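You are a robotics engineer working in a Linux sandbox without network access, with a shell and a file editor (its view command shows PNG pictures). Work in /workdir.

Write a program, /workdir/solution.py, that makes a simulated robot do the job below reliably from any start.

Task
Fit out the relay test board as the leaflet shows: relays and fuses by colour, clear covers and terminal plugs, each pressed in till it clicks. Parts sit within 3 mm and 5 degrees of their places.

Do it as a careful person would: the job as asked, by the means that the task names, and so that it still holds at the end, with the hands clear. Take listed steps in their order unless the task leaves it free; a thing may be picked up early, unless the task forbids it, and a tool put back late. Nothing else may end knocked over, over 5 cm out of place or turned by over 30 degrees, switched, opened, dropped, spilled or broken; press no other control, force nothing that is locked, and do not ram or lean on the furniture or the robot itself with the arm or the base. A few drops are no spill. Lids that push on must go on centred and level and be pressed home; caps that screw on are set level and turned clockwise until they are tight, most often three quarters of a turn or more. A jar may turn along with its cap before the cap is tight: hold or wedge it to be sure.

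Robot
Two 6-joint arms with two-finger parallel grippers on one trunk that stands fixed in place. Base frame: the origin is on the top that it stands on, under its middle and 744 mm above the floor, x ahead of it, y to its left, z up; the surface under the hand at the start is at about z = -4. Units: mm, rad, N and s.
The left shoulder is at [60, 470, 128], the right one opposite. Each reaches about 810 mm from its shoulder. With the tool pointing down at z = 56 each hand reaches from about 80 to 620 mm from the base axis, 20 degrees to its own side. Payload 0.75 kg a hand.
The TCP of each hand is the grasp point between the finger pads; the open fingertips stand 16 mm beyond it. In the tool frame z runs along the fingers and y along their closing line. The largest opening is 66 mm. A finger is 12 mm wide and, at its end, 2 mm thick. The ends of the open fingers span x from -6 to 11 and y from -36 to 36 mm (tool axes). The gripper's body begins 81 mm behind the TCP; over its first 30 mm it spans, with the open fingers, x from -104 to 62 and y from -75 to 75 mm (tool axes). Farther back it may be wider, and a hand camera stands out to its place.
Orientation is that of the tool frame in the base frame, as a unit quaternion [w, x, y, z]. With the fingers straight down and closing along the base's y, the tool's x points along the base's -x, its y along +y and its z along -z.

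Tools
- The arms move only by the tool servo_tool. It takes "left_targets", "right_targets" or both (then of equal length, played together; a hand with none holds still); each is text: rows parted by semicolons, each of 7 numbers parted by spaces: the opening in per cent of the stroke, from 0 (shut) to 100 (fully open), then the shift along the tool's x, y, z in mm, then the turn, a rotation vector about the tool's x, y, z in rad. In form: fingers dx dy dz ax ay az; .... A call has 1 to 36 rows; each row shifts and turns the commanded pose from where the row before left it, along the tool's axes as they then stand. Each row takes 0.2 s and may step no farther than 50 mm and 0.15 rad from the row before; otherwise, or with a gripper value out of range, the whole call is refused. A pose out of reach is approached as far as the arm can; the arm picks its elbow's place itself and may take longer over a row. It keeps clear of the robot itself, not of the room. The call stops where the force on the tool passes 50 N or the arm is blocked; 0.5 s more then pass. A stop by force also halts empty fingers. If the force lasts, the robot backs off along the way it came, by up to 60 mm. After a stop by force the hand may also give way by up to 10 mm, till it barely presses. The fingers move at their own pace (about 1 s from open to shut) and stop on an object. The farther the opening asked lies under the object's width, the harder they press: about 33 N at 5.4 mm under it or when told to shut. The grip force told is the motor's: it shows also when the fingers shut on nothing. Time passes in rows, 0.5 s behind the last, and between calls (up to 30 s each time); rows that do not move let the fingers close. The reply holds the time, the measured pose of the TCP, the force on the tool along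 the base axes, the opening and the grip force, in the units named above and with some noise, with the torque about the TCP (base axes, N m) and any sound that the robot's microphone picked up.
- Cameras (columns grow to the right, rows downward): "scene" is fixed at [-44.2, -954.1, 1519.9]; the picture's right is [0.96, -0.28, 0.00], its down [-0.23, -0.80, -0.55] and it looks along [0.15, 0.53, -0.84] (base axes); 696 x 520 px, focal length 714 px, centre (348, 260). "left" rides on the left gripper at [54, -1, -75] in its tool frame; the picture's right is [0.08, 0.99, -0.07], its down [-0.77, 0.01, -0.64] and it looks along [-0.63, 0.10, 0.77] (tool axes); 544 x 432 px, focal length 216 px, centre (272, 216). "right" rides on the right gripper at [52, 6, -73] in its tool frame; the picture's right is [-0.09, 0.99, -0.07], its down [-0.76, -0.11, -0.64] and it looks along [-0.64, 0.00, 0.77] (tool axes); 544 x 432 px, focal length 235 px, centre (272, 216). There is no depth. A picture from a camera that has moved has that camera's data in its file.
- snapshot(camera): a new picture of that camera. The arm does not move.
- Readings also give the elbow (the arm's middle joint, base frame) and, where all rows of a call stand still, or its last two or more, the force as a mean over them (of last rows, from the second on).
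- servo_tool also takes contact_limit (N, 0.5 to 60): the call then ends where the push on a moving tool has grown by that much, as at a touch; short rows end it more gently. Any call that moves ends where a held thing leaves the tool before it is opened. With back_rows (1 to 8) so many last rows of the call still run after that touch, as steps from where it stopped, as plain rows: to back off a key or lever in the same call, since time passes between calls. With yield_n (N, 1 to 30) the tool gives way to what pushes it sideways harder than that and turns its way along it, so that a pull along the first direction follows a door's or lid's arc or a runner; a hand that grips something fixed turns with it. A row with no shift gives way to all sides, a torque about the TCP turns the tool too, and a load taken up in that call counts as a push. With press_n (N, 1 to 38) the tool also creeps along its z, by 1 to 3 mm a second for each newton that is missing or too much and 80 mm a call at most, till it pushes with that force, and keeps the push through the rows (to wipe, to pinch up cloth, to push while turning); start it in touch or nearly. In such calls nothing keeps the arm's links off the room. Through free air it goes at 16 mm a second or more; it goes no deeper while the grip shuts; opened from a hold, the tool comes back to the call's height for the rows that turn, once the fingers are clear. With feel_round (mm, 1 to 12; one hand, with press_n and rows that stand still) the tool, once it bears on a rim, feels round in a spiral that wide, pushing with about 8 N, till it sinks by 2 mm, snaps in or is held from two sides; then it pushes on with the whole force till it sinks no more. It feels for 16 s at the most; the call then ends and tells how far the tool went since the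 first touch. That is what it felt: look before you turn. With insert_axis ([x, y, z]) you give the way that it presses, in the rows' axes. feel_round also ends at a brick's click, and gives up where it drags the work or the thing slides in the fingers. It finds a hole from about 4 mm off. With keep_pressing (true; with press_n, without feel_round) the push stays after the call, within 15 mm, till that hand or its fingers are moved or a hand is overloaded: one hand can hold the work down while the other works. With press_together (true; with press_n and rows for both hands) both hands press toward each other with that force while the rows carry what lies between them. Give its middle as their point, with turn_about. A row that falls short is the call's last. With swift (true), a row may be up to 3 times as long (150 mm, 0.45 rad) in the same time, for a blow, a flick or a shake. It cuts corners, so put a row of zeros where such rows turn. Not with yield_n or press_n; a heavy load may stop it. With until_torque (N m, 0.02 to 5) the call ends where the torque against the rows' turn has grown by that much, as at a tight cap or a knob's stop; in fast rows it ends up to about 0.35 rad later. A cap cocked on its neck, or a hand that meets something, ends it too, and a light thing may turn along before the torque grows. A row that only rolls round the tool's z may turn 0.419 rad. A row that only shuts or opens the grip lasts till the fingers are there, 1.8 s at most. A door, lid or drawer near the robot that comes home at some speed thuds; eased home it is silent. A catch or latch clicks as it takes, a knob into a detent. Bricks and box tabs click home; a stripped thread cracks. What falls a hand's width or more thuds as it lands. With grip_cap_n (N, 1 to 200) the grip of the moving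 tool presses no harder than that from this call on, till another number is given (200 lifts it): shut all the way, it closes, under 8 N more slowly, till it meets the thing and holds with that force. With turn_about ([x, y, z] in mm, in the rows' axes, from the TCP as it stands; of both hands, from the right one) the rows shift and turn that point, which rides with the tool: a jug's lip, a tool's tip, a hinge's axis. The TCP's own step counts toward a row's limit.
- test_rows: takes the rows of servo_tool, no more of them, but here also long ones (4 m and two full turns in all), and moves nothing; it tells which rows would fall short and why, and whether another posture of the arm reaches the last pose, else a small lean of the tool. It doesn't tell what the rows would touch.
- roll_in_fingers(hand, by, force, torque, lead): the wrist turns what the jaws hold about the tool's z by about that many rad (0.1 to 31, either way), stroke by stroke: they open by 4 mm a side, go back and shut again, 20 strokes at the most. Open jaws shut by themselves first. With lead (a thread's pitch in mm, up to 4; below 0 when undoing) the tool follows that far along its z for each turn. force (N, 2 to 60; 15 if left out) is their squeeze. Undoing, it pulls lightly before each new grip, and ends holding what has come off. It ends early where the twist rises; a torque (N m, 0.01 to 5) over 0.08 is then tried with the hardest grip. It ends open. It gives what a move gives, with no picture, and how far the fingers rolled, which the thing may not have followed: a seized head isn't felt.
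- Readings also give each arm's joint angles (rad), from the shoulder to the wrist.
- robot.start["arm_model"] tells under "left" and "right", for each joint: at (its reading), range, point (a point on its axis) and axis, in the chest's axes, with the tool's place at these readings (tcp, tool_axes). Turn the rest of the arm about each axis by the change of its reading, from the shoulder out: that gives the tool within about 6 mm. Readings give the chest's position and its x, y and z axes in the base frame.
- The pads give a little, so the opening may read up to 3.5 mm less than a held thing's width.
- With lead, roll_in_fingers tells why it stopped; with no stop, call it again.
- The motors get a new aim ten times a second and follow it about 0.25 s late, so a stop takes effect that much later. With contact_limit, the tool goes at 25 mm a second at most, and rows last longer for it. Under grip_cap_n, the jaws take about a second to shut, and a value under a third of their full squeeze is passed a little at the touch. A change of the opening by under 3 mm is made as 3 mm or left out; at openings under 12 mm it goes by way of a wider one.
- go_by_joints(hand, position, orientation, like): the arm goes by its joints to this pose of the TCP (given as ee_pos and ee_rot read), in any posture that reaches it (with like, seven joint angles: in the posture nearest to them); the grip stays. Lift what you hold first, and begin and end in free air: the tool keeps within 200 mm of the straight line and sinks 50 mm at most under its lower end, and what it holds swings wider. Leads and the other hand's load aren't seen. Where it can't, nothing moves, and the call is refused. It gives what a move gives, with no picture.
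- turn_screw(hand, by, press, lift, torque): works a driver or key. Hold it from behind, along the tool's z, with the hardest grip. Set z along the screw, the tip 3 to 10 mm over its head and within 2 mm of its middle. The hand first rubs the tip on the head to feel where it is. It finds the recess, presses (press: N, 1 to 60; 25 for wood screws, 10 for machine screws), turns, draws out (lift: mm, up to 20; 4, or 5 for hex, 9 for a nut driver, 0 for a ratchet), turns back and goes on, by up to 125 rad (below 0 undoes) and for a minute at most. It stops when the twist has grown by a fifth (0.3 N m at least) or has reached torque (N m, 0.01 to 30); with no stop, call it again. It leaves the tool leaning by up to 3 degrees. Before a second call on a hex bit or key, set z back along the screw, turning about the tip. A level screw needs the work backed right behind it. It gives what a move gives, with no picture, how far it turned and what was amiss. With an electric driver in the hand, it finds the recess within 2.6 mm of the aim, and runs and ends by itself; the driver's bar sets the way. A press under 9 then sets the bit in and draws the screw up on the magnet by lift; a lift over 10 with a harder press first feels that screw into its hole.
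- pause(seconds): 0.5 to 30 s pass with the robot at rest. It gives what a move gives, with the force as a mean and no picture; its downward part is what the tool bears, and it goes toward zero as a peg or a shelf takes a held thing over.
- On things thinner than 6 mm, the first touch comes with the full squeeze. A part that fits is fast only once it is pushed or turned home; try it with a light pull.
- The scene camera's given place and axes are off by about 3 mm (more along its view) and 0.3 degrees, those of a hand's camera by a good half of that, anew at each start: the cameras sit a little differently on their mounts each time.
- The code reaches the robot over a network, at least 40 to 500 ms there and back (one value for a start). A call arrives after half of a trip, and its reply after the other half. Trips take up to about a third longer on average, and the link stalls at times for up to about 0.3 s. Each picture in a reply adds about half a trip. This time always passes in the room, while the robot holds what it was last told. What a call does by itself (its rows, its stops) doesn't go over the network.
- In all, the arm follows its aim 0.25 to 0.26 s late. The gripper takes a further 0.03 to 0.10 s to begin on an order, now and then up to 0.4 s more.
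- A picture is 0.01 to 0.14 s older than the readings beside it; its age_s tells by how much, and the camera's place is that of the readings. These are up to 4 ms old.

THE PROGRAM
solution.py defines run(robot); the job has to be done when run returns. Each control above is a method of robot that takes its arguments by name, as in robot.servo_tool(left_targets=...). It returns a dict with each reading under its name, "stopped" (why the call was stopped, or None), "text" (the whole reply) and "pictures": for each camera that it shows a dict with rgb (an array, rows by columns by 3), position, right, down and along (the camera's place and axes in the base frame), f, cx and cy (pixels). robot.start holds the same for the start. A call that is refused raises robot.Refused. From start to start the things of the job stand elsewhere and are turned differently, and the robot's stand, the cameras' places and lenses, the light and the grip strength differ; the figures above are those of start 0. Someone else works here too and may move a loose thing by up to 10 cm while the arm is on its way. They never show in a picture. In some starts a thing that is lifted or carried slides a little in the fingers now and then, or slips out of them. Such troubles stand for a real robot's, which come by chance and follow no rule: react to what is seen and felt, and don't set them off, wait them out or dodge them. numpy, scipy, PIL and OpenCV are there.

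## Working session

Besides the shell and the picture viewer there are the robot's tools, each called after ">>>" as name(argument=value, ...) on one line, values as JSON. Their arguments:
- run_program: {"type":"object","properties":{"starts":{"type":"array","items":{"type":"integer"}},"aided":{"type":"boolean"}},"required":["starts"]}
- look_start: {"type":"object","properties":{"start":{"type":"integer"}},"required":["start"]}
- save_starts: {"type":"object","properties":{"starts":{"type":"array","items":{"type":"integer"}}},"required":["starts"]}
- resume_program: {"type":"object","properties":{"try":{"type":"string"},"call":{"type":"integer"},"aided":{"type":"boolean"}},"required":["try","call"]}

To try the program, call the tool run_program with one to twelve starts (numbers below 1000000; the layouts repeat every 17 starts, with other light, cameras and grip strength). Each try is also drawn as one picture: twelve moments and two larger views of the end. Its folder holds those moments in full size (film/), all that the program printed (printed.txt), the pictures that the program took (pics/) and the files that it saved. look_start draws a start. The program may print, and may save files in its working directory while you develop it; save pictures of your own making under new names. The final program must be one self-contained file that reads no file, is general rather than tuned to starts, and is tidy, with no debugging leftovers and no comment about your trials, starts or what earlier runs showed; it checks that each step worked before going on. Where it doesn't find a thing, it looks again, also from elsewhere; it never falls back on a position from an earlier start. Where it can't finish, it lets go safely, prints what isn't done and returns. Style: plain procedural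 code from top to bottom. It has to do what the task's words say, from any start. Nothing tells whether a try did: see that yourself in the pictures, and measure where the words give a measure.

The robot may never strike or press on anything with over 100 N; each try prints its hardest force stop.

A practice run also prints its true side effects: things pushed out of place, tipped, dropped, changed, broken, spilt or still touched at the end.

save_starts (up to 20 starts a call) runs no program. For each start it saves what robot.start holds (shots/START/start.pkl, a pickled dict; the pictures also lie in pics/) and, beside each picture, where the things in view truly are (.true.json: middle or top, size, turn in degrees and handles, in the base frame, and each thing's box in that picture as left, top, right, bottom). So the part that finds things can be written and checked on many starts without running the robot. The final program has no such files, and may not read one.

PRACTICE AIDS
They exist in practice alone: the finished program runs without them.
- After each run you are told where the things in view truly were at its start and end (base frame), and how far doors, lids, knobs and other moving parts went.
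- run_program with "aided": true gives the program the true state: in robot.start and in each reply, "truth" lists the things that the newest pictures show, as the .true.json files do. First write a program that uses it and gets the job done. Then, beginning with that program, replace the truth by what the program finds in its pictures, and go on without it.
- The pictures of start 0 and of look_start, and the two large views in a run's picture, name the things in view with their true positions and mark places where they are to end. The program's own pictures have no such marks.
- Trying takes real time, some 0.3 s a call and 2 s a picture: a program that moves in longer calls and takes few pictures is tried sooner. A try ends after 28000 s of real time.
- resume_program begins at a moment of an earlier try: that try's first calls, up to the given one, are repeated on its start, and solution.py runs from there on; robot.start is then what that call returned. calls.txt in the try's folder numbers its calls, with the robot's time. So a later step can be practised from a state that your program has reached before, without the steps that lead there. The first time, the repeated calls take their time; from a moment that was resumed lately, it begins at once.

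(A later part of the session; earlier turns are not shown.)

>>> run_program(starts=[1,2,3,4,6,7,9,10,11,14,15,17], aided=true)

```text
start 1: the program crashed; ended at 238 s after 79 calls; force stops 0; side effects: none; picture: runs/017_start1/film.png
truly, at the start (base frame, mm): blue relay middle [222.0, 404.0, 15.0], turned 131.0 degrees; yellow relay middle [259.0, 349.0, 15.0], turned -52.0 degrees; yellow relay middle [236.0, 282.0, 15.0], turned 0.0 degrees; blue relay middle [208.0, 235.0, 15.0], turned -148.0 degrees; relay cover middle [348.0, 389.0, 15.0], turned 122.0 degrees; relay cover middle [320.0, 332.0, 15.0], turned -126.0 degrees; relay cover middle [300.0, 283.0, 15.0], turned 30.0 degrees; relay cover middle [318.0, 218.0, 15.0], turned -31.0 degrees; red fuse middle [269.0, -247.0, 13.0], turned -87.0 degrees; red fuse middle [272.0, -300.0, 13.0], turned -87.0 degrees; blue fuse middle [266.0, -195.0, 13.0], turned -87.0 degrees; red fuse middle [275.0, -353.0, 13.0], turned -87.0 degrees; terminal plug middle [172.0, -200.0, 9.0], turned -87.0 degrees; terminal plug middle [175.0, -253.0, 9.0], turned -87.0 degrees; terminal plug middle [178.0, -306.0, 9.0], turned -87.0 degrees; terminal plug middle [181.0, -358.0, 9.0], turned -87.0 degrees
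truly, at the end (base frame, mm): blue relay middle [294.0, -56.0, 35.0], turned -93.0 degrees; yellow relay middle [259.0, 349.0, 15.0], turned -52.0 degrees; yellow relay middle [236.0, 282.0, 15.0], turned 0.0 degrees; blue relay middle [208.0, 235.0, 15.0], turned -148.0 degrees; relay cover middle [348.0, 389.0, 15.0], turned 122.0 degrees; relay cover middle [320.0, 332.0, 15.0], turned -126.0 degrees; relay cover middle [300.0, 283.0, 15.0], turned 30.0 degrees; relay cover middle [318.0, 218.0, 15.0], turned -31.0 degrees; red fuse middle [269.0, -247.0, 13.0], turned -87.0 degrees; red fuse middle [272.0, -300.0, 13.0], turned -87.0 degrees; blue fuse middle [266.0, -195.0, 13.0], turned -87.0 degrees; red fuse middle [275.0, -353.0, 13.0], turned -87.0 degrees; terminal plug middle [172.0, -200.0, 9.0], turned -87.0 degrees; terminal plug middle [175.0, -253.0, 9.0], turned -87.0 degrees; terminal plug middle [178.0, -306.0, 9.0], turned -87.0 degrees; terminal plug middle [181.0, -358.0, 9.0], turned -87.0 degrees
Traceback (most recent call last):
  File "solution.py", line 1706, in run
    try: main(Rec(robot))
         ~~~~^^^^^^^^^^^^
  File "solution.py", line 1683, in main
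    fill(job, sorted(seats, key=lambda seat: seat["place"][1, 3] * side))
    ~~~~^^^^^^^^^^^^^^^^^^^^^^^^^^^^^^^^^^^^^^^^^^^^^^^^^^^^^^^^^^^^^^^^^
  File "solution.py", line 1587, in fill
    secure(job, seat["place"])
    ~~~~~~^^^^^^^^^^^^^^^^^^^^
  File "solution.py", line 1515, in secure
    if unclicked(job) > job["unsecured"]:
                        ~~~^^^^^^^^^^^^^
KeyError: 'unsecured'

start 2: the program crashed; ended at 212 s after 77 calls; force stops 0; side effects: none; picture: runs/017_start2/film.png
truly, at the start (base frame, mm): blue relay middle [329.0, 369.0, 19.0], turned 166.0 degrees; yellow relay middle [320.0, 314.0, 19.0], turned 35.0 degrees; yellow relay middle [284.0, 256.0, 19.0], turned 10.0 degrees; blue relay middle [272.0, 209.0, 19.0], turned 156.0 degrees; relay cover middle [410.0, 368.0, 19.0], turned 100.0 degrees; relay cover middle [369.0, 312.0, 19.0], turned -81.0 degrees; relay cover middle [375.0, 253.0, 19.0], turned 98.0 degrees; relay cover middle [366.0, 185.0, 19.0], turned -60.0 degrees; red fuse middle [189.0, -188.0, 16.0], turned -73.0 degrees; red fuse middle [203.0, -236.0, 16.0], turned -73.0 degrees; blue fuse middle [174.0, -140.0, 16.0], turned -73.0 degrees; red fuse middle [218.0, -283.0, 16.0], turned -73.0 degrees; terminal plug middle [89.0, -167.0, 13.0], turned -73.0 degrees; terminal plug middle [104.0, -214.0, 13.0], turned -73.0 degrees; terminal plug middle [140.0, -263.0, 12.0], turned -82.0 degrees; terminal plug middle [154.0, -302.0, 12.0], turned -66.0 degrees
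truly, at the end (base frame, mm): blue relay middle [329.0, 369.0, 19.0], turned 166.0 degrees; yellow relay middle [320.0, 314.0, 19.0], turned 35.0 degrees; yellow relay middle [284.0, 256.0, 19.0], turned 10.0 degrees; blue relay middle [283.0, -58.0, 37.0], turned -99.0 degrees; relay cover middle [410.0, 368.0, 19.0], turned 100.0 degrees; relay cover middle [369.0, 312.0, 19.0], turned -81.0 degrees; relay cover middle [375.0, 253.0, 19.0], turned 98.0 degrees; relay cover middle [366.0, 185.0, 19.0], turned -60.0 degrees; red fuse middle [189.0, -188.0, 16.0], turned -73.0 degrees; red fuse middle [203.0, -236.0, 16.0], turned -73.0 degrees; blue fuse middle [174.0, -140.0, 16.0], turned -73.0 degrees; red fuse middle [218.0, -283.0, 16.0], turned -73.0 degrees; terminal plug middle [89.0, -167.0, 13.0], turned -73.0 degrees; terminal plug middle [104.0, -214.0, 13.0], turned -73.0 degrees; terminal plug middle [140.0, -263.0, 12.0], turned -82.0 degrees; terminal plug middle [154.0, -302.0, 12.0], turned -66.0 degrees
Traceback (most recent call last):
  File "solution.py", line 1706, in run
    try: main(Rec(robot))
         ~~~~^^^^^^^^^^^^
  File "solution.py", line 1683, in main
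    fill(job, sorted(seats, key=lambda seat: seat["place"][1, 3] * side))
    ~~~~^^^^^^^^^^^^^^^^^^^^^^^^^^^^^^^^^^^^^^^^^^^^^^^^^^^^^^^^^^^^^^^^^
  File "solution.py", line 1587, in fill
    secure(job, seat["place"])
    ~~~~~~^^^^^^^^^^^^^^^^^^^^
  File "solution.py", line 1515, in secure
    if unclicked(job) > job["unsecured"]:
                        ~~~^^^^^^^^^^^^^
KeyError: 'unsecured'

start 3: the program crashed; ended at 200 s after 78 calls; force stops 0; side effects: none; picture: runs/017_start3/film.png
truly, at the start (base frame, mm): blue relay middle [261.0, 277.0, 16.0], turned -89.0 degrees; yellow relay middle [303.0, 437.0, 16.0], turned -113.0 degrees; yellow relay middle [287.0, 382.0, 16.0], turned 64.0 degrees; blue relay middle [297.0, 326.0, 16.0], turned -111.0 degrees; relay cover middle [411.0, 407.0, 16.0], turned 19.0 degrees; relay cover middle [381.0, 359.0, 16.0], turned -14.0 degrees; relay cover middle [371.0, 305.0, 16.0], turned 102.0 degrees; relay cover middle [372.0, 246.0, 16.0], turned -12.0 degrees; red fuse middle [180.0, -229.0, 12.0], turned 38.0 degrees; red fuse middle [163.0, -275.0, 13.0], turned -126.0 degrees; blue fuse middle [222.0, -195.0, 13.0], turned -126.0 degrees; red fuse middle [134.0, -315.0, 13.0], turned -126.0 degrees; terminal plug middle [151.0, -142.0, 10.0], turned -126.0 degrees; terminal plug middle [121.0, -183.0, 10.0], turned -126.0 degrees; terminal plug middle [92.0, -223.0, 10.0], turned -126.0 degrees; terminal plug middle [62.0, -263.0, 10.0], turned -126.0 degrees
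truly, at the end (base frame, mm): blue relay middle [261.0, 277.0, 16.0], turned -89.0 degrees; yellow relay middle [303.0, 437.0, 16.0], turned -113.0 degrees; yellow relay middle [287.0, 382.0, 16.0], turned 64.0 degrees; blue relay middle [303.0, -19.0, 34.0], turned -102.0 degrees; relay cover middle [411.0, 407.0, 16.0], turned 19.0 degrees; relay cover middle [381.0, 359.0, 16.0], turned -14.0 degrees; relay cover middle [371.0, 305.0, 16.0], turned 102.0 degrees; relay cover middle [372.0, 246.0, 16.0], turned -12.0 degrees; red fuse middle [180.0, -229.0, 12.0], turned 38.0 degrees; red fuse middle [163.0, -275.0, 13.0], turned -126.0 degrees; blue fuse middle [222.0, -195.0, 13.0], turned -126.0 degrees; red fuse middle [134.0, -315.0, 13.0], turned -126.0 degrees; terminal plug middle [151.0, -142.0, 10.0], turned -126.0 degrees; terminal plug middle [121.0, -183.0, 10.0], turned -126.0 degrees; terminal plug middle [92.0, -223.0, 10.0], turned -126.0 degrees; terminal plug middle [62.0, -263.0, 10.0], turned -126.0 degrees
Traceback (most recent call last):
  File "solution.py", line 1706, in run
    try: main(Rec(robot))
         ~~~~^^^^^^^^^^^^
  File "solution.py", line 1683, in main
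    fill(job, sorted(seats, key=lambda seat: seat["place"][1, 3] * side))
    ~~~~^^^^^^^^^^^^^^^^^^^^^^^^^^^^^^^^^^^^^^^^^^^^^^^^^^^^^^^^^^^^^^^^^
  File "solution.py", line 1587, in fill
    secure(job, seat["place"])
    ~~~~~~^^^^^^^^^^^^^^^^^^^^
  File "solution.py", line 1515, in secure
    if unclicked(job) > job["unsecured"]:
                        ~~~^^^^^^^^^^^^^
KeyError: 'unsecured'

start 4: the program crashed; ended at 237 s after 81 calls; force stops 0; side effects: none; picture: runs/017_start4/film.png
truly, at the start (base frame, mm): blue relay middle [216.0, 287.0, 14.0], turned 146.0 degrees; yellow relay middle [186.0, 184.0, 14.0], turned -91.0 degrees; yellow relay middle [192.0, 238.0, 14.0], turned -110.0 degrees; blue relay middle [201.0, 359.0, 14.0], turned -102.0 degrees; relay cover middle [275.0, 346.0, 14.0], turned 2.0 degrees; relay cover middle [281.0, 285.0, 14.0], turned 159.0 degrees; relay cover middle [279.0, 226.0, 14.0], turned 178.0 degrees; relay cover middle [278.0, 171.0, 14.0], turned 162.0 degrees; red fuse middle [295.0, -265.0, 11.0], turned -99.0 degrees; red fuse middle [286.0, -319.0, 11.0], turned -99.0 degrees; blue fuse middle [303.0, -212.0, 11.0], turned -99.0 degrees; red fuse middle [278.0, -372.0, 11.0], turned -99.0 degrees; terminal plug middle [209.0, -197.0, 8.0], turned -99.0 degrees; terminal plug middle [220.0, -250.0, 8.0], turned -105.0 degrees; terminal plug middle [192.0, -304.0, 8.0], turned -99.0 degrees; terminal plug middle [183.0, -357.0, 8.0], turned -99.0 degrees
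truly, at the end (base frame, mm): blue relay middle [267.0, -110.0, 34.0], turned -95.0 degrees; yellow relay middle [186.0, 184.0, 14.0], turned -91.0 degrees; yellow relay middle [192.0, 238.0, 14.0], turned -110.0 degrees; blue relay middle [201.0, 359.0, 14.0], turned -102.0 degrees; relay cover middle [275.0, 346.0, 14.0], turned 2.0 degrees; relay cover middle [281.0, 285.0, 14.0], turned 159.0 degrees; relay cover middle [279.0, 226.0, 14.0], turned 178.0 degrees; red fuse middle [295.0, -265.0, 11.0], turned -99.0 degrees; red fuse middle [286.0, -319.0, 11.0], turned -99.0 degrees; blue fuse middle [303.0, -212.0, 11.0], turned -99.0 degrees; red fuse middle [278.0, -372.0, 11.0], turned -99.0 degrees; terminal plug middle [209.0, -197.0, 8.0], turned -99.0 degrees; terminal plug middle [220.0, -250.0, 8.0], turned -105.0 degrees; terminal plug middle [192.0, -304.0, 8.0], turned -99.0 degrees; terminal plug middle [183.0, -357.0, 8.0], turned -99.0 degrees; fuse tray middle [243.0, -284.0, -2.0], turned -99.0 degrees
Traceback (most recent call last):
  File "solution.py", line 1706, in run
    try: main(Rec(robot))
         ~~~~^^^^^^^^^^^^
  File "solution.py", line 1683, in main
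    fill(job, sorted(seats, key=lambda seat: seat["place"][1, 3] * side))
    ~~~~^^^^^^^^^^^^^^^^^^^^^^^^^^^^^^^^^^^^^^^^^^^^^^^^^^^^^^^^^^^^^^^^^
  File "solution.py", line 1587, in fill
    secure(job, seat["place"])
    ~~~~~~^^^^^^^^^^^^^^^^^^^^
  File "solution.py", line 1515, in secure
    if unclicked(job) > job["unsecured"]:
                        ~~~^^^^^^^^^^^^^
KeyError: 'unsecured'

start 6: the program crashed; ended at 205 s after 79 calls; force stops 0; side effects: none; picture: runs/017_start6/film.png
truly, at the start (base frame, mm): blue relay middle [347.0, 322.0, 15.0], turned -24.0 degrees; yellow relay middle [381.0, 358.0, 15.0], turned -141.0 degrees; yellow relay middle [350.0, 265.0, 15.0], turned -168.0 degrees; blue relay middle [302.0, 219.0, 15.0], turned -130.0 degrees; relay cover middle [453.0, 359.0, 14.0], turned 79.0 degrees; relay cover middle [458.0, 295.0, 14.0], turned 165.0 degrees; relay cover middle [444.0, 238.0, 14.0], turned 64.0 degrees; relay cover middle [430.0, 190.0, 14.0], turned -117.0 degrees; red fuse middle [345.0, -328.0, 11.0], turned 54.0 degrees; red fuse middle [328.0, -369.0, 12.0], turned -126.0 degrees; blue fuse middle [392.0, -282.0, 12.0], turned -126.0 degrees; red fuse middle [296.0, -413.0, 12.0], turned -126.0 degrees; terminal plug middle [314.0, -225.0, 8.0], turned -126.0 degrees; terminal plug middle [282.0, -269.0, 8.0], turned -126.0 degrees; terminal plug middle [266.0, -327.0, 8.0], turned -118.0 degrees; terminal plug middle [218.0, -356.0, 8.0], turned -126.0 degrees
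truly, at the end (base frame, mm): blue relay middle [335.0, -86.0, 34.0], turned -97.0 degrees; yellow relay middle [381.0, 358.0, 15.0], turned -141.0 degrees; yellow relay middle [350.0, 265.0, 15.0], turned -168.0 degrees; blue relay middle [302.0, 219.0, 15.0], turned -130.0 degrees; relay cover middle [458.0, 295.0, 14.0], turned 165.0 degrees; relay cover middle [444.0, 238.0, 14.0], turned 64.0 degrees; relay cover middle [430.0, 190.0, 14.0], turned -117.0 degrees; red fuse middle [345.0, -328.0, 11.0], turned 54.0 degrees; red fuse middle [328.0, -369.0, 12.0], turned -126.0 degrees; blue fuse middle [392.0, -282.0, 12.0], turned -126.0 degrees; red fuse middle [296.0, -413.0, 12.0], turned -126.0 degrees; terminal plug middle [314.0, -225.0, 8.0], turned -126.0 degrees; terminal plug middle [282.0, -269.0, 8.0], turned -126.0 degrees; terminal plug middle [266.0, -327.0, 8.0], turned -118.0 degrees; terminal plug middle [218.0, -356.0, 8.0], turned -126.0 degrees; fuse tray middle [305.0, -319.0, -1.0], turned -126.0 degrees
Traceback (most recent call last):
  File "solution.py", line 1706, in run
    try: main(Rec(robot))
         ~~~~^^^^^^^^^^^^
  File "solution.py", line 1683, in main
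    fill(job, sorted(seats, key=lambda seat: seat["place"][1, 3] * side))
    ~~~~^^^^^^^^^^^^^^^^^^^^^^^^^^^^^^^^^^^^^^^^^^^^^^^^^^^^^^^^^^^^^^^^^
  File "solution.py", line 1587, in fill
    secure(job, seat["place"])
    ~~~~~~^^^^^^^^^^^^^^^^^^^^
  File "solution.py", line 1515, in secure
    if unclicked(job) > job["unsecured"]:
                        ~~~^^^^^^^^^^^^^
KeyError: 'unsecured'

start 7: the program crashed; ended at 237 s after 80 calls; force stops 0; side effects: none; picture: runs/017_start7/film.png
truly, at the start (base frame, mm): blue relay middle [334.0, -428.0, 18.0], turned 16.0 degrees; yellow relay middle [321.0, -376.0, 18.0], turned 27.0 degrees; yellow relay middle [344.0, -252.0, 18.0], turned -42.0 degrees; blue relay middle [346.0, -309.0, 18.0], turned -26.0 degrees; relay cover middle [218.0, -419.0, 18.0], turned 4.0 degrees; relay cover middle [220.0, -351.0, 18.0], turned -100.0 degrees; relay cover middle [237.0, -307.0, 18.0], turned 82.0 degrees; relay cover middle [224.0, -248.0, 18.0], turned 180.0 degrees; red fuse middle [248.0, 212.0, 15.0], turned 92.0 degrees; red fuse middle [246.0, 265.0, 15.0], turned 92.0 degrees; blue fuse middle [250.0, 159.0, 15.0], turned 92.0 degrees; red fuse middle [245.0, 318.0, 15.0], turned 92.0 degrees; terminal plug middle [345.0, 162.0, 11.0], turned 92.0 degrees; terminal plug middle [343.0, 215.0, 11.0], turned 92.0 degrees; terminal plug middle [341.0, 268.0, 11.0], turned 92.0 degrees; terminal plug middle [339.0, 321.0, 11.0], turned 92.0 degrees
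truly, at the end (base frame, mm): blue relay middle [291.0, 41.0, 37.0], turned -90.0 degrees; yellow relay middle [321.0, -376.0, 18.0], turned 27.0 degrees; yellow relay middle [344.0, -252.0, 18.0], turned -42.0 degrees; blue relay middle [346.0, -309.0, 18.0], turned -26.0 degrees; relay cover middle [218.0, -419.0, 18.0], turned 4.0 degrees; relay cover middle [220.0, -351.0, 18.0], turned -100.0 degrees; relay cover middle [237.0, -307.0, 18.0], turned 82.0 degrees; relay cover middle [224.0, -248.0, 18.0], turned 180.0 degrees; red fuse middle [248.0, 212.0, 15.0], turned 92.0 degrees; red fuse middle [246.0, 265.0, 15.0], turned 92.0 degrees; blue fuse middle [250.0, 159.0, 15.0], turned 92.0 degrees; red fuse middle [245.0, 318.0, 15.0], turned 92.0 degrees; terminal plug middle [345.0, 162.0, 11.0], turned 92.0 degrees; terminal plug middle [343.0, 215.0, 11.0], turned 92.0 degrees; terminal plug middle [341.0, 268.0, 11.0], turned 92.0 degrees; terminal plug middle [339.0, 321.0, 11.0], turned 92.0 degrees
Traceback (most recent call last):
  File "solution.py", line 1706, in run
    try: main(Rec(robot))
         ~~~~^^^^^^^^^^^^
  File "solution.py", line 1683, in main
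    fill(job, sorted(seats, key=lambda seat: seat["place"][1, 3] * side))
    ~~~~^^^^^^^^^^^^^^^^^^^^^^^^^^^^^^^^^^^^^^^^^^^^^^^^^^^^^^^^^^^^^^^^^
  File "solution.py", line 1587, in fill
    secure(job, seat["place"])
    ~~~~~~^^^^^^^^^^^^^^^^^^^^
  File "solution.py", line 1515, in secure
    if unclicked(job) > job["unsecured"]:
                        ~~~^^^^^^^^^^^^^
KeyError: 'unsecured'

start 9: the program ran to its end; ended at 1033 s after 562 calls; force stops 0; side effects: none; picture: runs/017_start9/film.png
truly, at the start (base frame, mm): blue relay middle [271.0, 204.0, 24.0], turned 126.0 degrees; yellow relay middle [246.0, 375.0, 24.0], turned -143.0 degrees; yellow relay middle [272.0, 263.0, 24.0], turned 93.0 degrees; blue relay middle [262.0, 310.0, 24.0], turned 98.0 degrees; relay cover middle [348.0, 373.0, 23.0], turned -67.0 degrees; relay cover middle [353.0, 319.0, 23.0], turned 95.0 degrees; relay cover middle [338.0, 264.0, 23.0], turned -67.0 degrees; relay cover middle [371.0, 205.0, 23.0], turned 116.0 degrees; red fuse middle [404.0, -290.0, 21.0], turned -70.0 degrees; red fuse middle [412.0, -358.0, 20.0], turned 95.0 degrees; blue fuse middle [370.0, -233.0, 20.0], turned 100.0 degrees; red fuse middle [444.0, -400.0, 21.0], turned -70.0 degrees; terminal plug middle [287.0, -270.0, 17.0], turned -70.0 degrees; terminal plug middle [307.0, -325.0, 17.0], turned -70.0 degrees; terminal plug middle [327.0, -380.0, 17.0], turned -70.0 degrees; terminal plug middle [347.0, -435.0, 17.0], turned -70.0 degrees
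truly, at the end (base frame, mm): blue relay middle [329.0, -119.0, 45.0], turned -83.0 degrees; yellow relay middle [316.0, -2.0, 45.0], turned -84.0 degrees; yellow relay middle [323.0, -61.0, 45.0], turned -84.0 degrees; blue relay middle [310.0, 56.0, 45.0], turned -84.0 degrees; relay cover middle [310.0, 56.0, 52.0], turned -84.0 degrees; relay cover middle [316.0, -2.0, 52.0], turned 96.0 degrees; relay cover middle [323.0, -60.0, 52.0], turned -84.0 degrees; relay cover middle [329.0, -118.0, 52.0], turned 97.0 degrees; red fuse middle [262.0, 51.0, 39.0], turned -84.0 degrees; red fuse middle [282.0, -123.0, 39.0], turned -83.0 degrees; blue fuse middle [275.0, -66.0, 39.0], turned 96.0 degrees; red fuse middle [269.0, -6.0, 39.0], turned -84.0 degrees; terminal plug middle [221.0, 46.0, 35.0], turned -84.0 degrees; terminal plug middle [227.0, -12.0, 35.0], turned -84.0 degrees; terminal plug middle [240.0, -128.0, 35.0], turned -84.0 degrees; terminal plug middle [233.0, -70.0, 35.0], turned -83.0 degrees
All parts are fitted.

start 10: the program crashed; ended at 242 s after 84 calls; force stops 0; side effects: none; picture: runs/017_start10/film.png
truly, at the start (base frame, mm): blue relay middle [195.0, 247.0, 21.0], turned 35.0 degrees; yellow relay middle [226.0, 207.0, 21.0], turned 32.0 degrees; yellow relay middle [215.0, 296.0, 21.0], turned -28.0 degrees; blue relay middle [218.0, 144.0, 21.0], turned 137.0 degrees; relay cover middle [287.0, 320.0, 21.0], turned 114.0 degrees; relay cover middle [288.0, 265.0, 21.0], turned 179.0 degrees; relay cover middle [319.0, 204.0, 21.0], turned -31.0 degrees; relay cover middle [311.0, 152.0, 21.0], turned -133.0 degrees; red fuse middle [377.0, -349.0, 18.0], turned -93.0 degrees; red fuse middle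 [374.0, -399.0, 18.0], turned -93.0 degrees; blue fuse middle [379.0, -298.0, 18.0], turned -93.0 degrees; red fuse middle [372.0, -450.0, 18.0], turned -93.0 degrees; terminal plug middle [289.0, -293.0, 15.0], turned -93.0 degrees; terminal plug middle [287.0, -344.0, 15.0], turned -93.0 degrees; terminal plug middle [284.0, -395.0, 15.0], turned -93.0 degrees; terminal plug middle [299.0, -436.0, 15.0], turned -88.0 degrees
truly, at the end (base frame, mm): blue relay middle [195.0, 247.0, 21.0], turned 35.0 degrees; yellow relay middle [226.0, 207.0, 21.0], turned 32.0 degrees; yellow relay middle [215.0, 296.0, 21.0], turned -28.0 degrees; blue relay middle [351.0, -141.0, 39.0], turned -84.0 degrees; relay cover middle [287.0, 320.0, 21.0], turned 114.0 degrees; relay cover middle [288.0, 265.0, 21.0], turned 179.0 degrees; relay cover middle [319.0, 204.0, 21.0], turned -31.0 degrees; relay cover middle [311.0, 152.0, 21.0], turned -133.0 degrees; red fuse middle [377.0, -349.0, 18.0], turned -93.0 degrees; red fuse middle [374.0, -399.0, 18.0], turned -93.0 degrees; blue fuse middle [379.0, -298.0, 18.0], turned -93.0 degrees; red fuse middle [372.0, -450.0, 18.0], turned -93.0 degrees; terminal plug middle [289.0, -293.0, 15.0], turned -93.0 degrees; terminal plug middle [287.0, -344.0, 15.0], turned -93.0 degrees; terminal plug middle [284.0, -395.0, 15.0], turned -93.0 degrees; terminal plug middle [299.0, -436.0, 15.0], turned -88.0 degrees
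Traceback (most recent call last):
  File "solution.py", line 1706, in run
    try: main(Rec(robot))
         ~~~~^^^^^^^^^^^^
  File "solution.py", line 1683, in main
    fill(job, sorted(seats, key=lambda seat: seat["place"][1, 3] * side))
    ~~~~^^^^^^^^^^^^^^^^^^^^^^^^^^^^^^^^^^^^^^^^^^^^^^^^^^^^^^^^^^^^^^^^^
  File "solution.py", line 1587, in fill
    secure(job, seat["place"])
    ~~~~~~^^^^^^^^^^^^^^^^^^^^
  File "solution.py", line 1515, in secure
    if unclicked(job) > job["unsecured"]:
                        ~~~^^^^^^^^^^^^^
KeyError: 'unsecured'

start 11: the program ran to its end; ended at 1127 s after 527 calls; force stops 0; side effects: none; picture: runs/017_start11/film.png
truly, at the start (base frame, mm): blue relay middle [198.0, 241.0, 22.0], turned -26.0 degrees; yellow relay middle [176.0, 308.0, 22.0], turned -173.0 degrees; yellow relay middle [192.0, 136.0, 22.0], turned 77.0 degrees; blue relay middle [201.0, 180.0, 22.0], turned 71.0 degrees; relay cover middle [279.0, 314.0, 22.0], turned 11.0 degrees; relay cover middle [285.0, 256.0, 22.0], turned 5.0 degrees; relay cover middle [292.0, 198.0, 22.0], turned 14.0 degrees; relay cover middle [298.0, 139.0, 22.0], turned -100.0 degrees; red fuse middle [374.0, -317.0, 19.0], turned -83.0 degrees; red fuse middle [368.0, -387.0, 18.0], turned 112.0 degrees; blue fuse middle [367.0, -259.0, 19.0], turned -83.0 degrees; red fuse middle [388.0, -433.0, 19.0], turned -83.0 degrees; terminal plug middle [264.0, -272.0, 15.0], turned -83.0 degrees; terminal plug middle [271.0, -330.0, 15.0], turned -83.0 degrees; terminal plug middle [278.0, -387.0, 15.0], turned -83.0 degrees; terminal plug middle [285.0, -445.0, 15.0], turned -83.0 degrees
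truly, at the end (base frame, mm): blue relay middle [313.0, 24.0, 43.0], turned -83.0 degrees; yellow relay middle [320.0, -33.0, 43.0], turned -83.0 degrees; yellow relay middle [328.0, -90.0, 43.0], turned -82.0 degrees; blue relay middle [335.0, -149.0, 43.0], turned -83.0 degrees; relay cover middle [313.0, 25.0, 50.0], turned 98.0 degrees; relay cover middle [320.0, -33.0, 50.0], turned -83.0 degrees; relay cover middle [328.0, -91.0, 50.0], turned -82.0 degrees; relay cover middle [335.0, -148.0, 50.0], turned -83.0 degrees; red fuse middle [273.0, -38.0, 36.0], turned -82.0 degrees; red fuse middle [288.0, -154.0, 36.0], turned 97.0 degrees; blue fuse middle [281.0, -97.0, 36.0], turned -83.0 degrees; red fuse middle [266.0, 19.0, 36.0], turned -82.0 degrees; terminal plug middle [232.0, -44.0, 33.0], turned -82.0 degrees; terminal plug middle [224.0, 13.0, 33.0], turned -82.0 degrees; terminal plug middle [246.0, -160.0, 33.0], turned -82.0 degrees; terminal plug middle [239.0, -102.0, 33.0], turned -82.0 degrees
All parts are fitted.

start 14: the program crashed; ended at 224 s after 78 calls; force stops 0; side effects: none; picture: runs/017_start14/film.png
truly, at the start (base frame, mm): blue relay middle [90.0, 258.0, 20.0], turned -118.0 degrees; yellow relay middle [136.0, 208.0, 20.0], turned -10.0 degrees; yellow relay middle [165.0, 151.0, 20.0], turned -113.0 degrees; blue relay middle [189.0, 85.0, 20.0], turned -153.0 degrees; relay cover middle [185.0, 242.0, 20.0], turned 88.0 degrees; relay cover middle [225.0, 190.0, 20.0], turned 0.0 degrees; relay cover middle [274.0, 135.0, 20.0], turned -155.0 degrees; red fuse middle [359.0, -322.0, 17.0], turned -72.0 degrees; red fuse middle [376.0, -373.0, 17.0], turned -72.0 degrees; blue fuse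 middle [342.0, -270.0, 17.0], turned -72.0 degrees; red fuse middle [393.0, -425.0, 17.0], turned -72.0 degrees; terminal plug middle [250.0, -300.0, 13.0], turned -72.0 degrees; terminal plug middle [267.0, -352.0, 13.0], turned -72.0 degrees; terminal plug middle [284.0, -404.0, 13.0], turned -72.0 degrees; terminal plug middle [319.0, -450.0, 13.0], turned -65.0 degrees; fuse tray middle [322.0, -363.0, 4.0], turned -72.0 degrees
truly, at the end (base frame, mm): blue relay middle [90.0, 258.0, 20.0], turned -118.0 degrees; yellow relay middle [136.0, 208.0, 20.0], turned -10.0 degrees; yellow relay middle [165.0, 151.0, 20.0], turned -113.0 degrees; blue relay middle [323.0, -156.0, 40.0], turned -87.0 degrees; relay cover middle [168.0, 298.0, 20.0], turned -72.0 degrees; relay cover middle [185.0, 242.0, 20.0], turned 88.0 degrees; relay cover middle [225.0, 190.0, 20.0], turned 0.0 degrees; relay cover middle [274.0, 135.0, 20.0], turned -155.0 degrees; red fuse middle [359.0, -322.0, 17.0], turned -72.0 degrees; red fuse middle [376.0, -373.0, 17.0], turned -72.0 degrees; blue fuse middle [342.0, -270.0, 17.0], turned -72.0 degrees; red fuse middle [393.0, -425.0, 17.0], turned -72.0 degrees; terminal plug middle [250.0, -300.0, 13.0], turned -72.0 degrees; terminal plug middle [267.0, -352.0, 13.0], turned -72.0 degrees; terminal plug middle [284.0, -404.0, 13.0], turned -72.0 degrees; terminal plug middle [319.0, -450.0, 13.0], turned -65.0 degrees
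Traceback (most recent call last):
  File "solution.py", line 1706, in run
    try: main(Rec(robot))
         ~~~~^^^^^^^^^^^^
  File "solution.py", line 1683, in main
    fill(job, sorted(seats, key=lambda seat: seat["place"][1, 3] * side))
    ~~~~^^^^^^^^^^^^^^^^^^^^^^^^^^^^^^^^^^^^^^^^^^^^^^^^^^^^^^^^^^^^^^^^^
  File "solution.py", line 1587, in fill
    secure(job, seat["place"])
    ~~~~~~^^^^^^^^^^^^^^^^^^^^
  File "solution.py", line 1515, in secure
    if unclicked(job) > job["unsecured"]:
                        ~~~^^^^^^^^^^^^^
KeyError: 'unsecured'

start 15: the program crashed; ended at 211 s after 79 calls; force stops 0; side effects: none; picture: runs/017_start15/film.png
truly, at the start (base frame, mm): blue relay middle [424.0, -382.0, 17.0], turned -105.0 degrees; yellow relay middle [426.0, -328.0, 17.0], turned -70.0 degrees; yellow relay middle [424.0, -268.0, 17.0], turned 114.0 degrees; blue relay middle [432.0, -446.0, 17.0], turned 117.0 degrees; relay cover middle [335.0, -441.0, 17.0], turned -79.0 degrees; relay cover middle [345.0, -392.0, 17.0], turned 86.0 degrees; relay cover middle [356.0, -338.0, 17.0], turned -78.0 degrees; relay cover middle [347.0, -274.0, 17.0], turned -83.0 degrees; red fuse middle [195.0, 235.0, 15.0], turned 94.0 degrees; red fuse middle [192.0, 289.0, 15.0], turned 94.0 degrees; blue fuse middle [198.0, 180.0, 15.0], turned 94.0 degrees; red fuse middle [188.0, 344.0, 15.0], turned 94.0 degrees; terminal plug middle [295.0, 186.0, 11.0], turned 94.0 degrees; terminal plug middle [272.0, 239.0, 11.0], turned 106.0 degrees; terminal plug middle [288.0, 295.0, 11.0], turned 94.0 degrees; terminal plug middle [285.0, 350.0, 11.0], turned 94.0 degrees
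truly, at the end (base frame, mm): blue relay middle [289.0, 31.0, 37.0], turned -77.0 degrees; yellow relay middle [426.0, -328.0, 17.0], turned -70.0 degrees; yellow relay middle [424.0, -268.0, 17.0], turned 114.0 degrees; blue relay middle [432.0, -446.0, 17.0], turned 117.0 degrees; relay cover middle [335.0, -441.0, 17.0], turned -79.0 degrees; relay cover middle [345.0, -392.0, 17.0], turned 86.0 degrees; relay cover middle [356.0, -338.0, 17.0], turned -78.0 degrees; relay cover middle [347.0, -274.0, 17.0], turned -83.0 degrees; red fuse middle [195.0, 235.0, 15.0], turned 94.0 degrees; red fuse middle [192.0, 289.0, 15.0], turned 94.0 degrees; blue fuse middle [198.0, 180.0, 15.0], turned 94.0 degrees; red fuse middle [188.0, 344.0, 15.0], turned 94.0 degrees; terminal plug middle [295.0, 186.0, 11.0], turned 94.0 degrees; terminal plug middle [272.0, 239.0, 11.0], turned 106.0 degrees; terminal plug middle [288.0, 295.0, 11.0], turned 94.0 degrees; terminal plug middle [285.0, 350.0, 11.0], turned 94.0 degrees
Traceback (most recent call last):
  File "solution.py", line 1706, in run
    try: main(Rec(robot))
         ~~~~^^^^^^^^^^^^
  File "solution.py", line 1683, in main
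    fill(job, sorted(seats, key=lambda seat: seat["place"][1, 3] * side))
    ~~~~^^^^^^^^^^^^^^^^^^^^^^^^^^^^^^^^^^^^^^^^^^^^^^^^^^^^^^^^^^^^^^^^^
  File "solution.py", line 1587, in fill
    secure(job, seat["place"])
    ~~~~~~^^^^^^^^^^^^^^^^^^^^
  File "solution.py", line 1515, in secure
    if unclicked(job) > job["unsecured"]:
                        ~~~^^^^^^^^^^^^^
KeyError: 'unsecured'

start 17: the program crashed; ended at 246 s after 87 calls; force stops 0; side effects: none; picture: runs/017_start17/film.png
truly, at the start (base frame, mm): blue relay middle [222.0, 337.0, 19.0], turned -119.0 degrees; yellow relay middle [256.0, 386.0, 19.0], turned -21.0 degrees; yellow relay middle [245.0, 262.0, 19.0], turned 159.0 degrees; blue relay middle [248.0, 209.0, 19.0], turned -64.0 degrees; relay cover middle [323.0, 383.0, 18.0], turned -159.0 degrees; relay cover middle [324.0, 318.0, 18.0], turned 21.0 degrees; relay cover middle [351.0, 267.0, 18.0], turned 15.0 degrees; relay cover middle [351.0, 213.0, 18.0], turned -172.0 degrees; red fuse middle [331.0, -296.0, 16.0], turned -108.0 degrees; red fuse middle [316.0, -344.0, 16.0], turned -108.0 degrees; blue fuse middle [357.0, -243.0, 16.0], turned 79.0 degrees; red fuse middle [287.0, -399.0, 15.0], turned 70.0 degrees; terminal plug middle [262.0, -220.0, 12.0], turned -108.0 degrees; terminal plug middle [246.0, -269.0, 12.0], turned -108.0 degrees; terminal plug middle [230.0, -317.0, 12.0], turned -108.0 degrees; terminal plug middle [215.0, -365.0, 12.0], turned -108.0 degrees
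truly, at the end (base frame, mm): yellow relay middle [256.0, 386.0, 19.0], turned -21.0 degrees; yellow relay middle [245.0, 262.0, 19.0], turned 159.0 degrees; blue relay middle [308.0, -79.0, 37.0], turned -85.0 degrees; relay cover middle [323.0, 383.0, 18.0], turned -159.0 degrees; relay cover middle [324.0, 318.0, 18.0], turned 21.0 degrees; relay cover middle [351.0, 267.0, 18.0], turned 15.0 degrees; red fuse middle [331.0, -296.0, 16.0], turned -108.0 degrees; red fuse middle [316.0, -344.0, 16.0], turned -108.0 degrees; blue fuse middle [357.0, -243.0, 16.0], turned 79.0 degrees; red fuse middle [287.0, -399.0, 15.0], turned 70.0 degrees; terminal plug middle [262.0, -220.0, 12.0], turned -108.0 degrees; terminal plug middle [246.0, -269.0, 12.0], turned -108.0 degrees; terminal plug middle [230.0, -317.0, 12.0], turned -108.0 degrees; terminal plug middle [215.0, -365.0, 12.0], turned -108.0 degrees; leaflet middle [542.0, -31.0, 120.0], turned -75.0 degrees; fuse tray middle [281.0, -306.0, 4.0], turned -108.0 degrees
Traceback (most recent call last):
  File "solution.py", line 1706, in run
    try: main(Rec(robot))
         ~~~~^^^^^^^^^^^^
  File "solution.py", line 1683, in main
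    fill(job, sorted(seats, key=lambda seat: seat["place"][1, 3] * side))
    ~~~~^^^^^^^^^^^^^^^^^^^^^^^^^^^^^^^^^^^^^^^^^^^^^^^^^^^^^^^^^^^^^^^^^
  File "solution.py", line 1587, in fill
    secure(job, seat["place"])
    ~~~~~~^^^^^^^^^^^^^^^^^^^^
  File "solution.py", line 1515, in secure
    if unclicked(job) > job["unsecured"]:
                        ~~~^^^^^^^^^^^^^
KeyError: 'unsecured'
```

```bash
cd /workdir && wc -l src/* && cat src/i_run.py
```

```text
   78 src/a_geometry.py
  136 src/b_shapes.py
  212 src/c_arm.py
  271 src/d_vision.py
  100 src/e_board.py
  196 src/f_parts.py
  249 src/g_plan.py
  347 src/h_work.py
   98 src/i_run.py
 1687 total
# ---------------------------------------------------------------- the job

SURVEY = ((180, 290, 0, 15), (410, 340, 0, 15), (400, 200, -90, -15), (230, 110, -70, -10),
          (270, 130, 75, -10), (300, 280, 0, 15))
STEPS = (("relay", "blue"), ("relay", "yellow"), ("cover", "clear"), ("fuse", "blue"), ("fuse", "red"), ("plug", "green"))


def survey(job):
    """Looks over the bench from high up with both hands; gives the views, or None if no board shows."""
    views = []
    for arm in job["arms"].values():
        mount_camera(arm)
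    for arm in sorted(job["arms"].values(), key=lambda arm: -abs(arm["pose"][1, 3])):
        park(job, arm)
    for arm in job["arms"].values():
        for x, y, yaw, pitch in SURVEY:
            travel(job, arm, tool_at((x, y * arm["sign"], 255), yaw * arm["sign"], pitch))
            views.append((arm, look(arm)))
    for arm, view in views[2:4] + views[8:10] + views:
        if len(arm["sightings"]) < 2 and "searched" not in view:
            view["searched"] = True
            view = located(arm, view)
            found = spot_board(view, mesh(board_faces(), job["size"]))
            debug("spot", found["quality"], found["support"])
            if found["quality"] > 0.4 and found["support"] > 60:
                note_sighting(job, arm, view, found)
    return views if "board" in job else None


def take_stock(job, views):
    """Finds the parts and whatever else stands on the bench in the survey's views."""
    job["floor"] = job["board"][2, 3] - 14.5 * job["size"]
    job["shapes"] = {(kind, colour): mesh(facts["faces"](colour), job["size"])
                     for kind, facts in KINDS.items() for colour in facts["colours"]}
    job["plate"], job["parts"] = mesh(board_faces(), job["size"]), []
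    views = [(arm, located(arm, view)) for arm, view in views]
    note_parts(job, [part for arm, view in views for part in spot_parts(job, view, np.array([270, 300 * arm["sign"]]), 300)])
    lined_up = [part for part in job["parts"] if [other["kind"] for other in neighbours_of(job, part)].count(part["kind"]) > 1]
    likely = sorted(lined_up, key=lambda part: -part["score"] - 0.05 * part["seen"])
    job["parts"] = [part for kind in KINDS for part in [part for part in likely if part["kind"] == kind][:len(CHANNELS)]]
    survey_clutter(job, [view for _, view in views])
    debug("stock", len(job["parts"]), [(p["kind"], p["seen"], round(p["score"], 2)) for p in job["parts"]])


def study_board(job):
    """Views the board closely from several sides, to calibrate both arms and read the seats' colour labels."""
    labels = [(kind, y) for kind in ("relay", "fuse") for y in CHANNELS]
    warmth = np.zeros(len(labels))
    for arm in list(job["arms"].values())[::-1]:
        for distance, yaw, pitch in ((215, 0, -25), (170, 0, 5), (160, -75, 0), (160, 75, 10)):
            target = carry(job["board"], (0, 20 * arm["sign"], 0))
            view = look_at(job, arm, target, distance, [heading(job["board"]) + yaw * arm["sign"]], pitch)
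            plate = mesh(board_faces(), job["size"])
            found = search(view, plate, [job["board"]], 20, spread(8, 3))
            if found["quality"] < 0.42:
                found = spot_board(view, plate)
            debug("study", found["quality"], found["support"])
            if found["quality"] > 0.4:
                marks = mesh([face for kind, y in labels for face in label_faces(kind, y, "white")], job["size"])
                shown = draw(view, [(marks, found["pose"]), (plate, found["pose"])] + view["fingers"], 1)[0]
                warmth += [tone(view["rgb"][shown == number])[:, 2].sum() for number in range(len(labels))]
                note_sighting(job, arm, view, found)
    debug("labels", warmth)
    return {label: KINDS[label[0]]["colours"][int(warm > 0)] for label, warm in zip(labels, warmth)}


def lay_out_seats(job, labels):
    marks = [face for (kind, y), colour in labels.items() for face in label_faces(kind, y, colour)]
    job["plate"] = mesh(board_faces() + marks, job["size"])
    for (kind, facts), (number, y) in product(KINDS.items(), enumerate(CHANNELS, 1)):
        colour = labels.get((kind, y), facts["colours"][0])
        job["seats"].append({"name": "%s %s %d" % (colour, kind, number), "kind": kind, "colour": colour, "done": False,
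                             "channel": number, "shape": job["shapes"][kind, colour],
                             "place": frame(np.insert(facts["seat"], 1, y) * job["size"])})


def main(robot):
    job = {"arms": {side: arm_of(robot, side) for side in ("left", "right")}, "size": 1.0, "row": 1,
           "parts": [], "seats": [], "vacated": [], "clutter": np.zeros((650, 375), np.float32)}
    views = survey(job)
    if views is None:
        print("Nothing is done: the board was not found.")
        return
    take_stock(job, views)
    labels = study_board(job)
    take_stock(job, views)
    lay_out_seats(job, labels)
    SAVE(job)
    for step in STEPS * 2:
        bare = [seat["channel"] for seat in job["seats"] if seat["kind"] == "relay" and not seat["done"]]
        seats = [seat for seat in job["seats"] if (seat["kind"], seat["colour"]) == step
                 and not (seat["kind"] == "cover" and seat["channel"] in bare)]
        side = sum(part["pose"][1, 3] for part in job["parts"] if part["kind"] == step[0])
        fill(job, sorted(seats, key=lambda seat: seat["place"][1, 3] * side))
    for arm in job["arms"].values():
        park(job, arm)
    missing = [seat["name"] for seat in job["seats"] if not seat["done"]]
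    print("Not fitted: " + ", ".join(missing) if missing else "All parts are fitted.")
```

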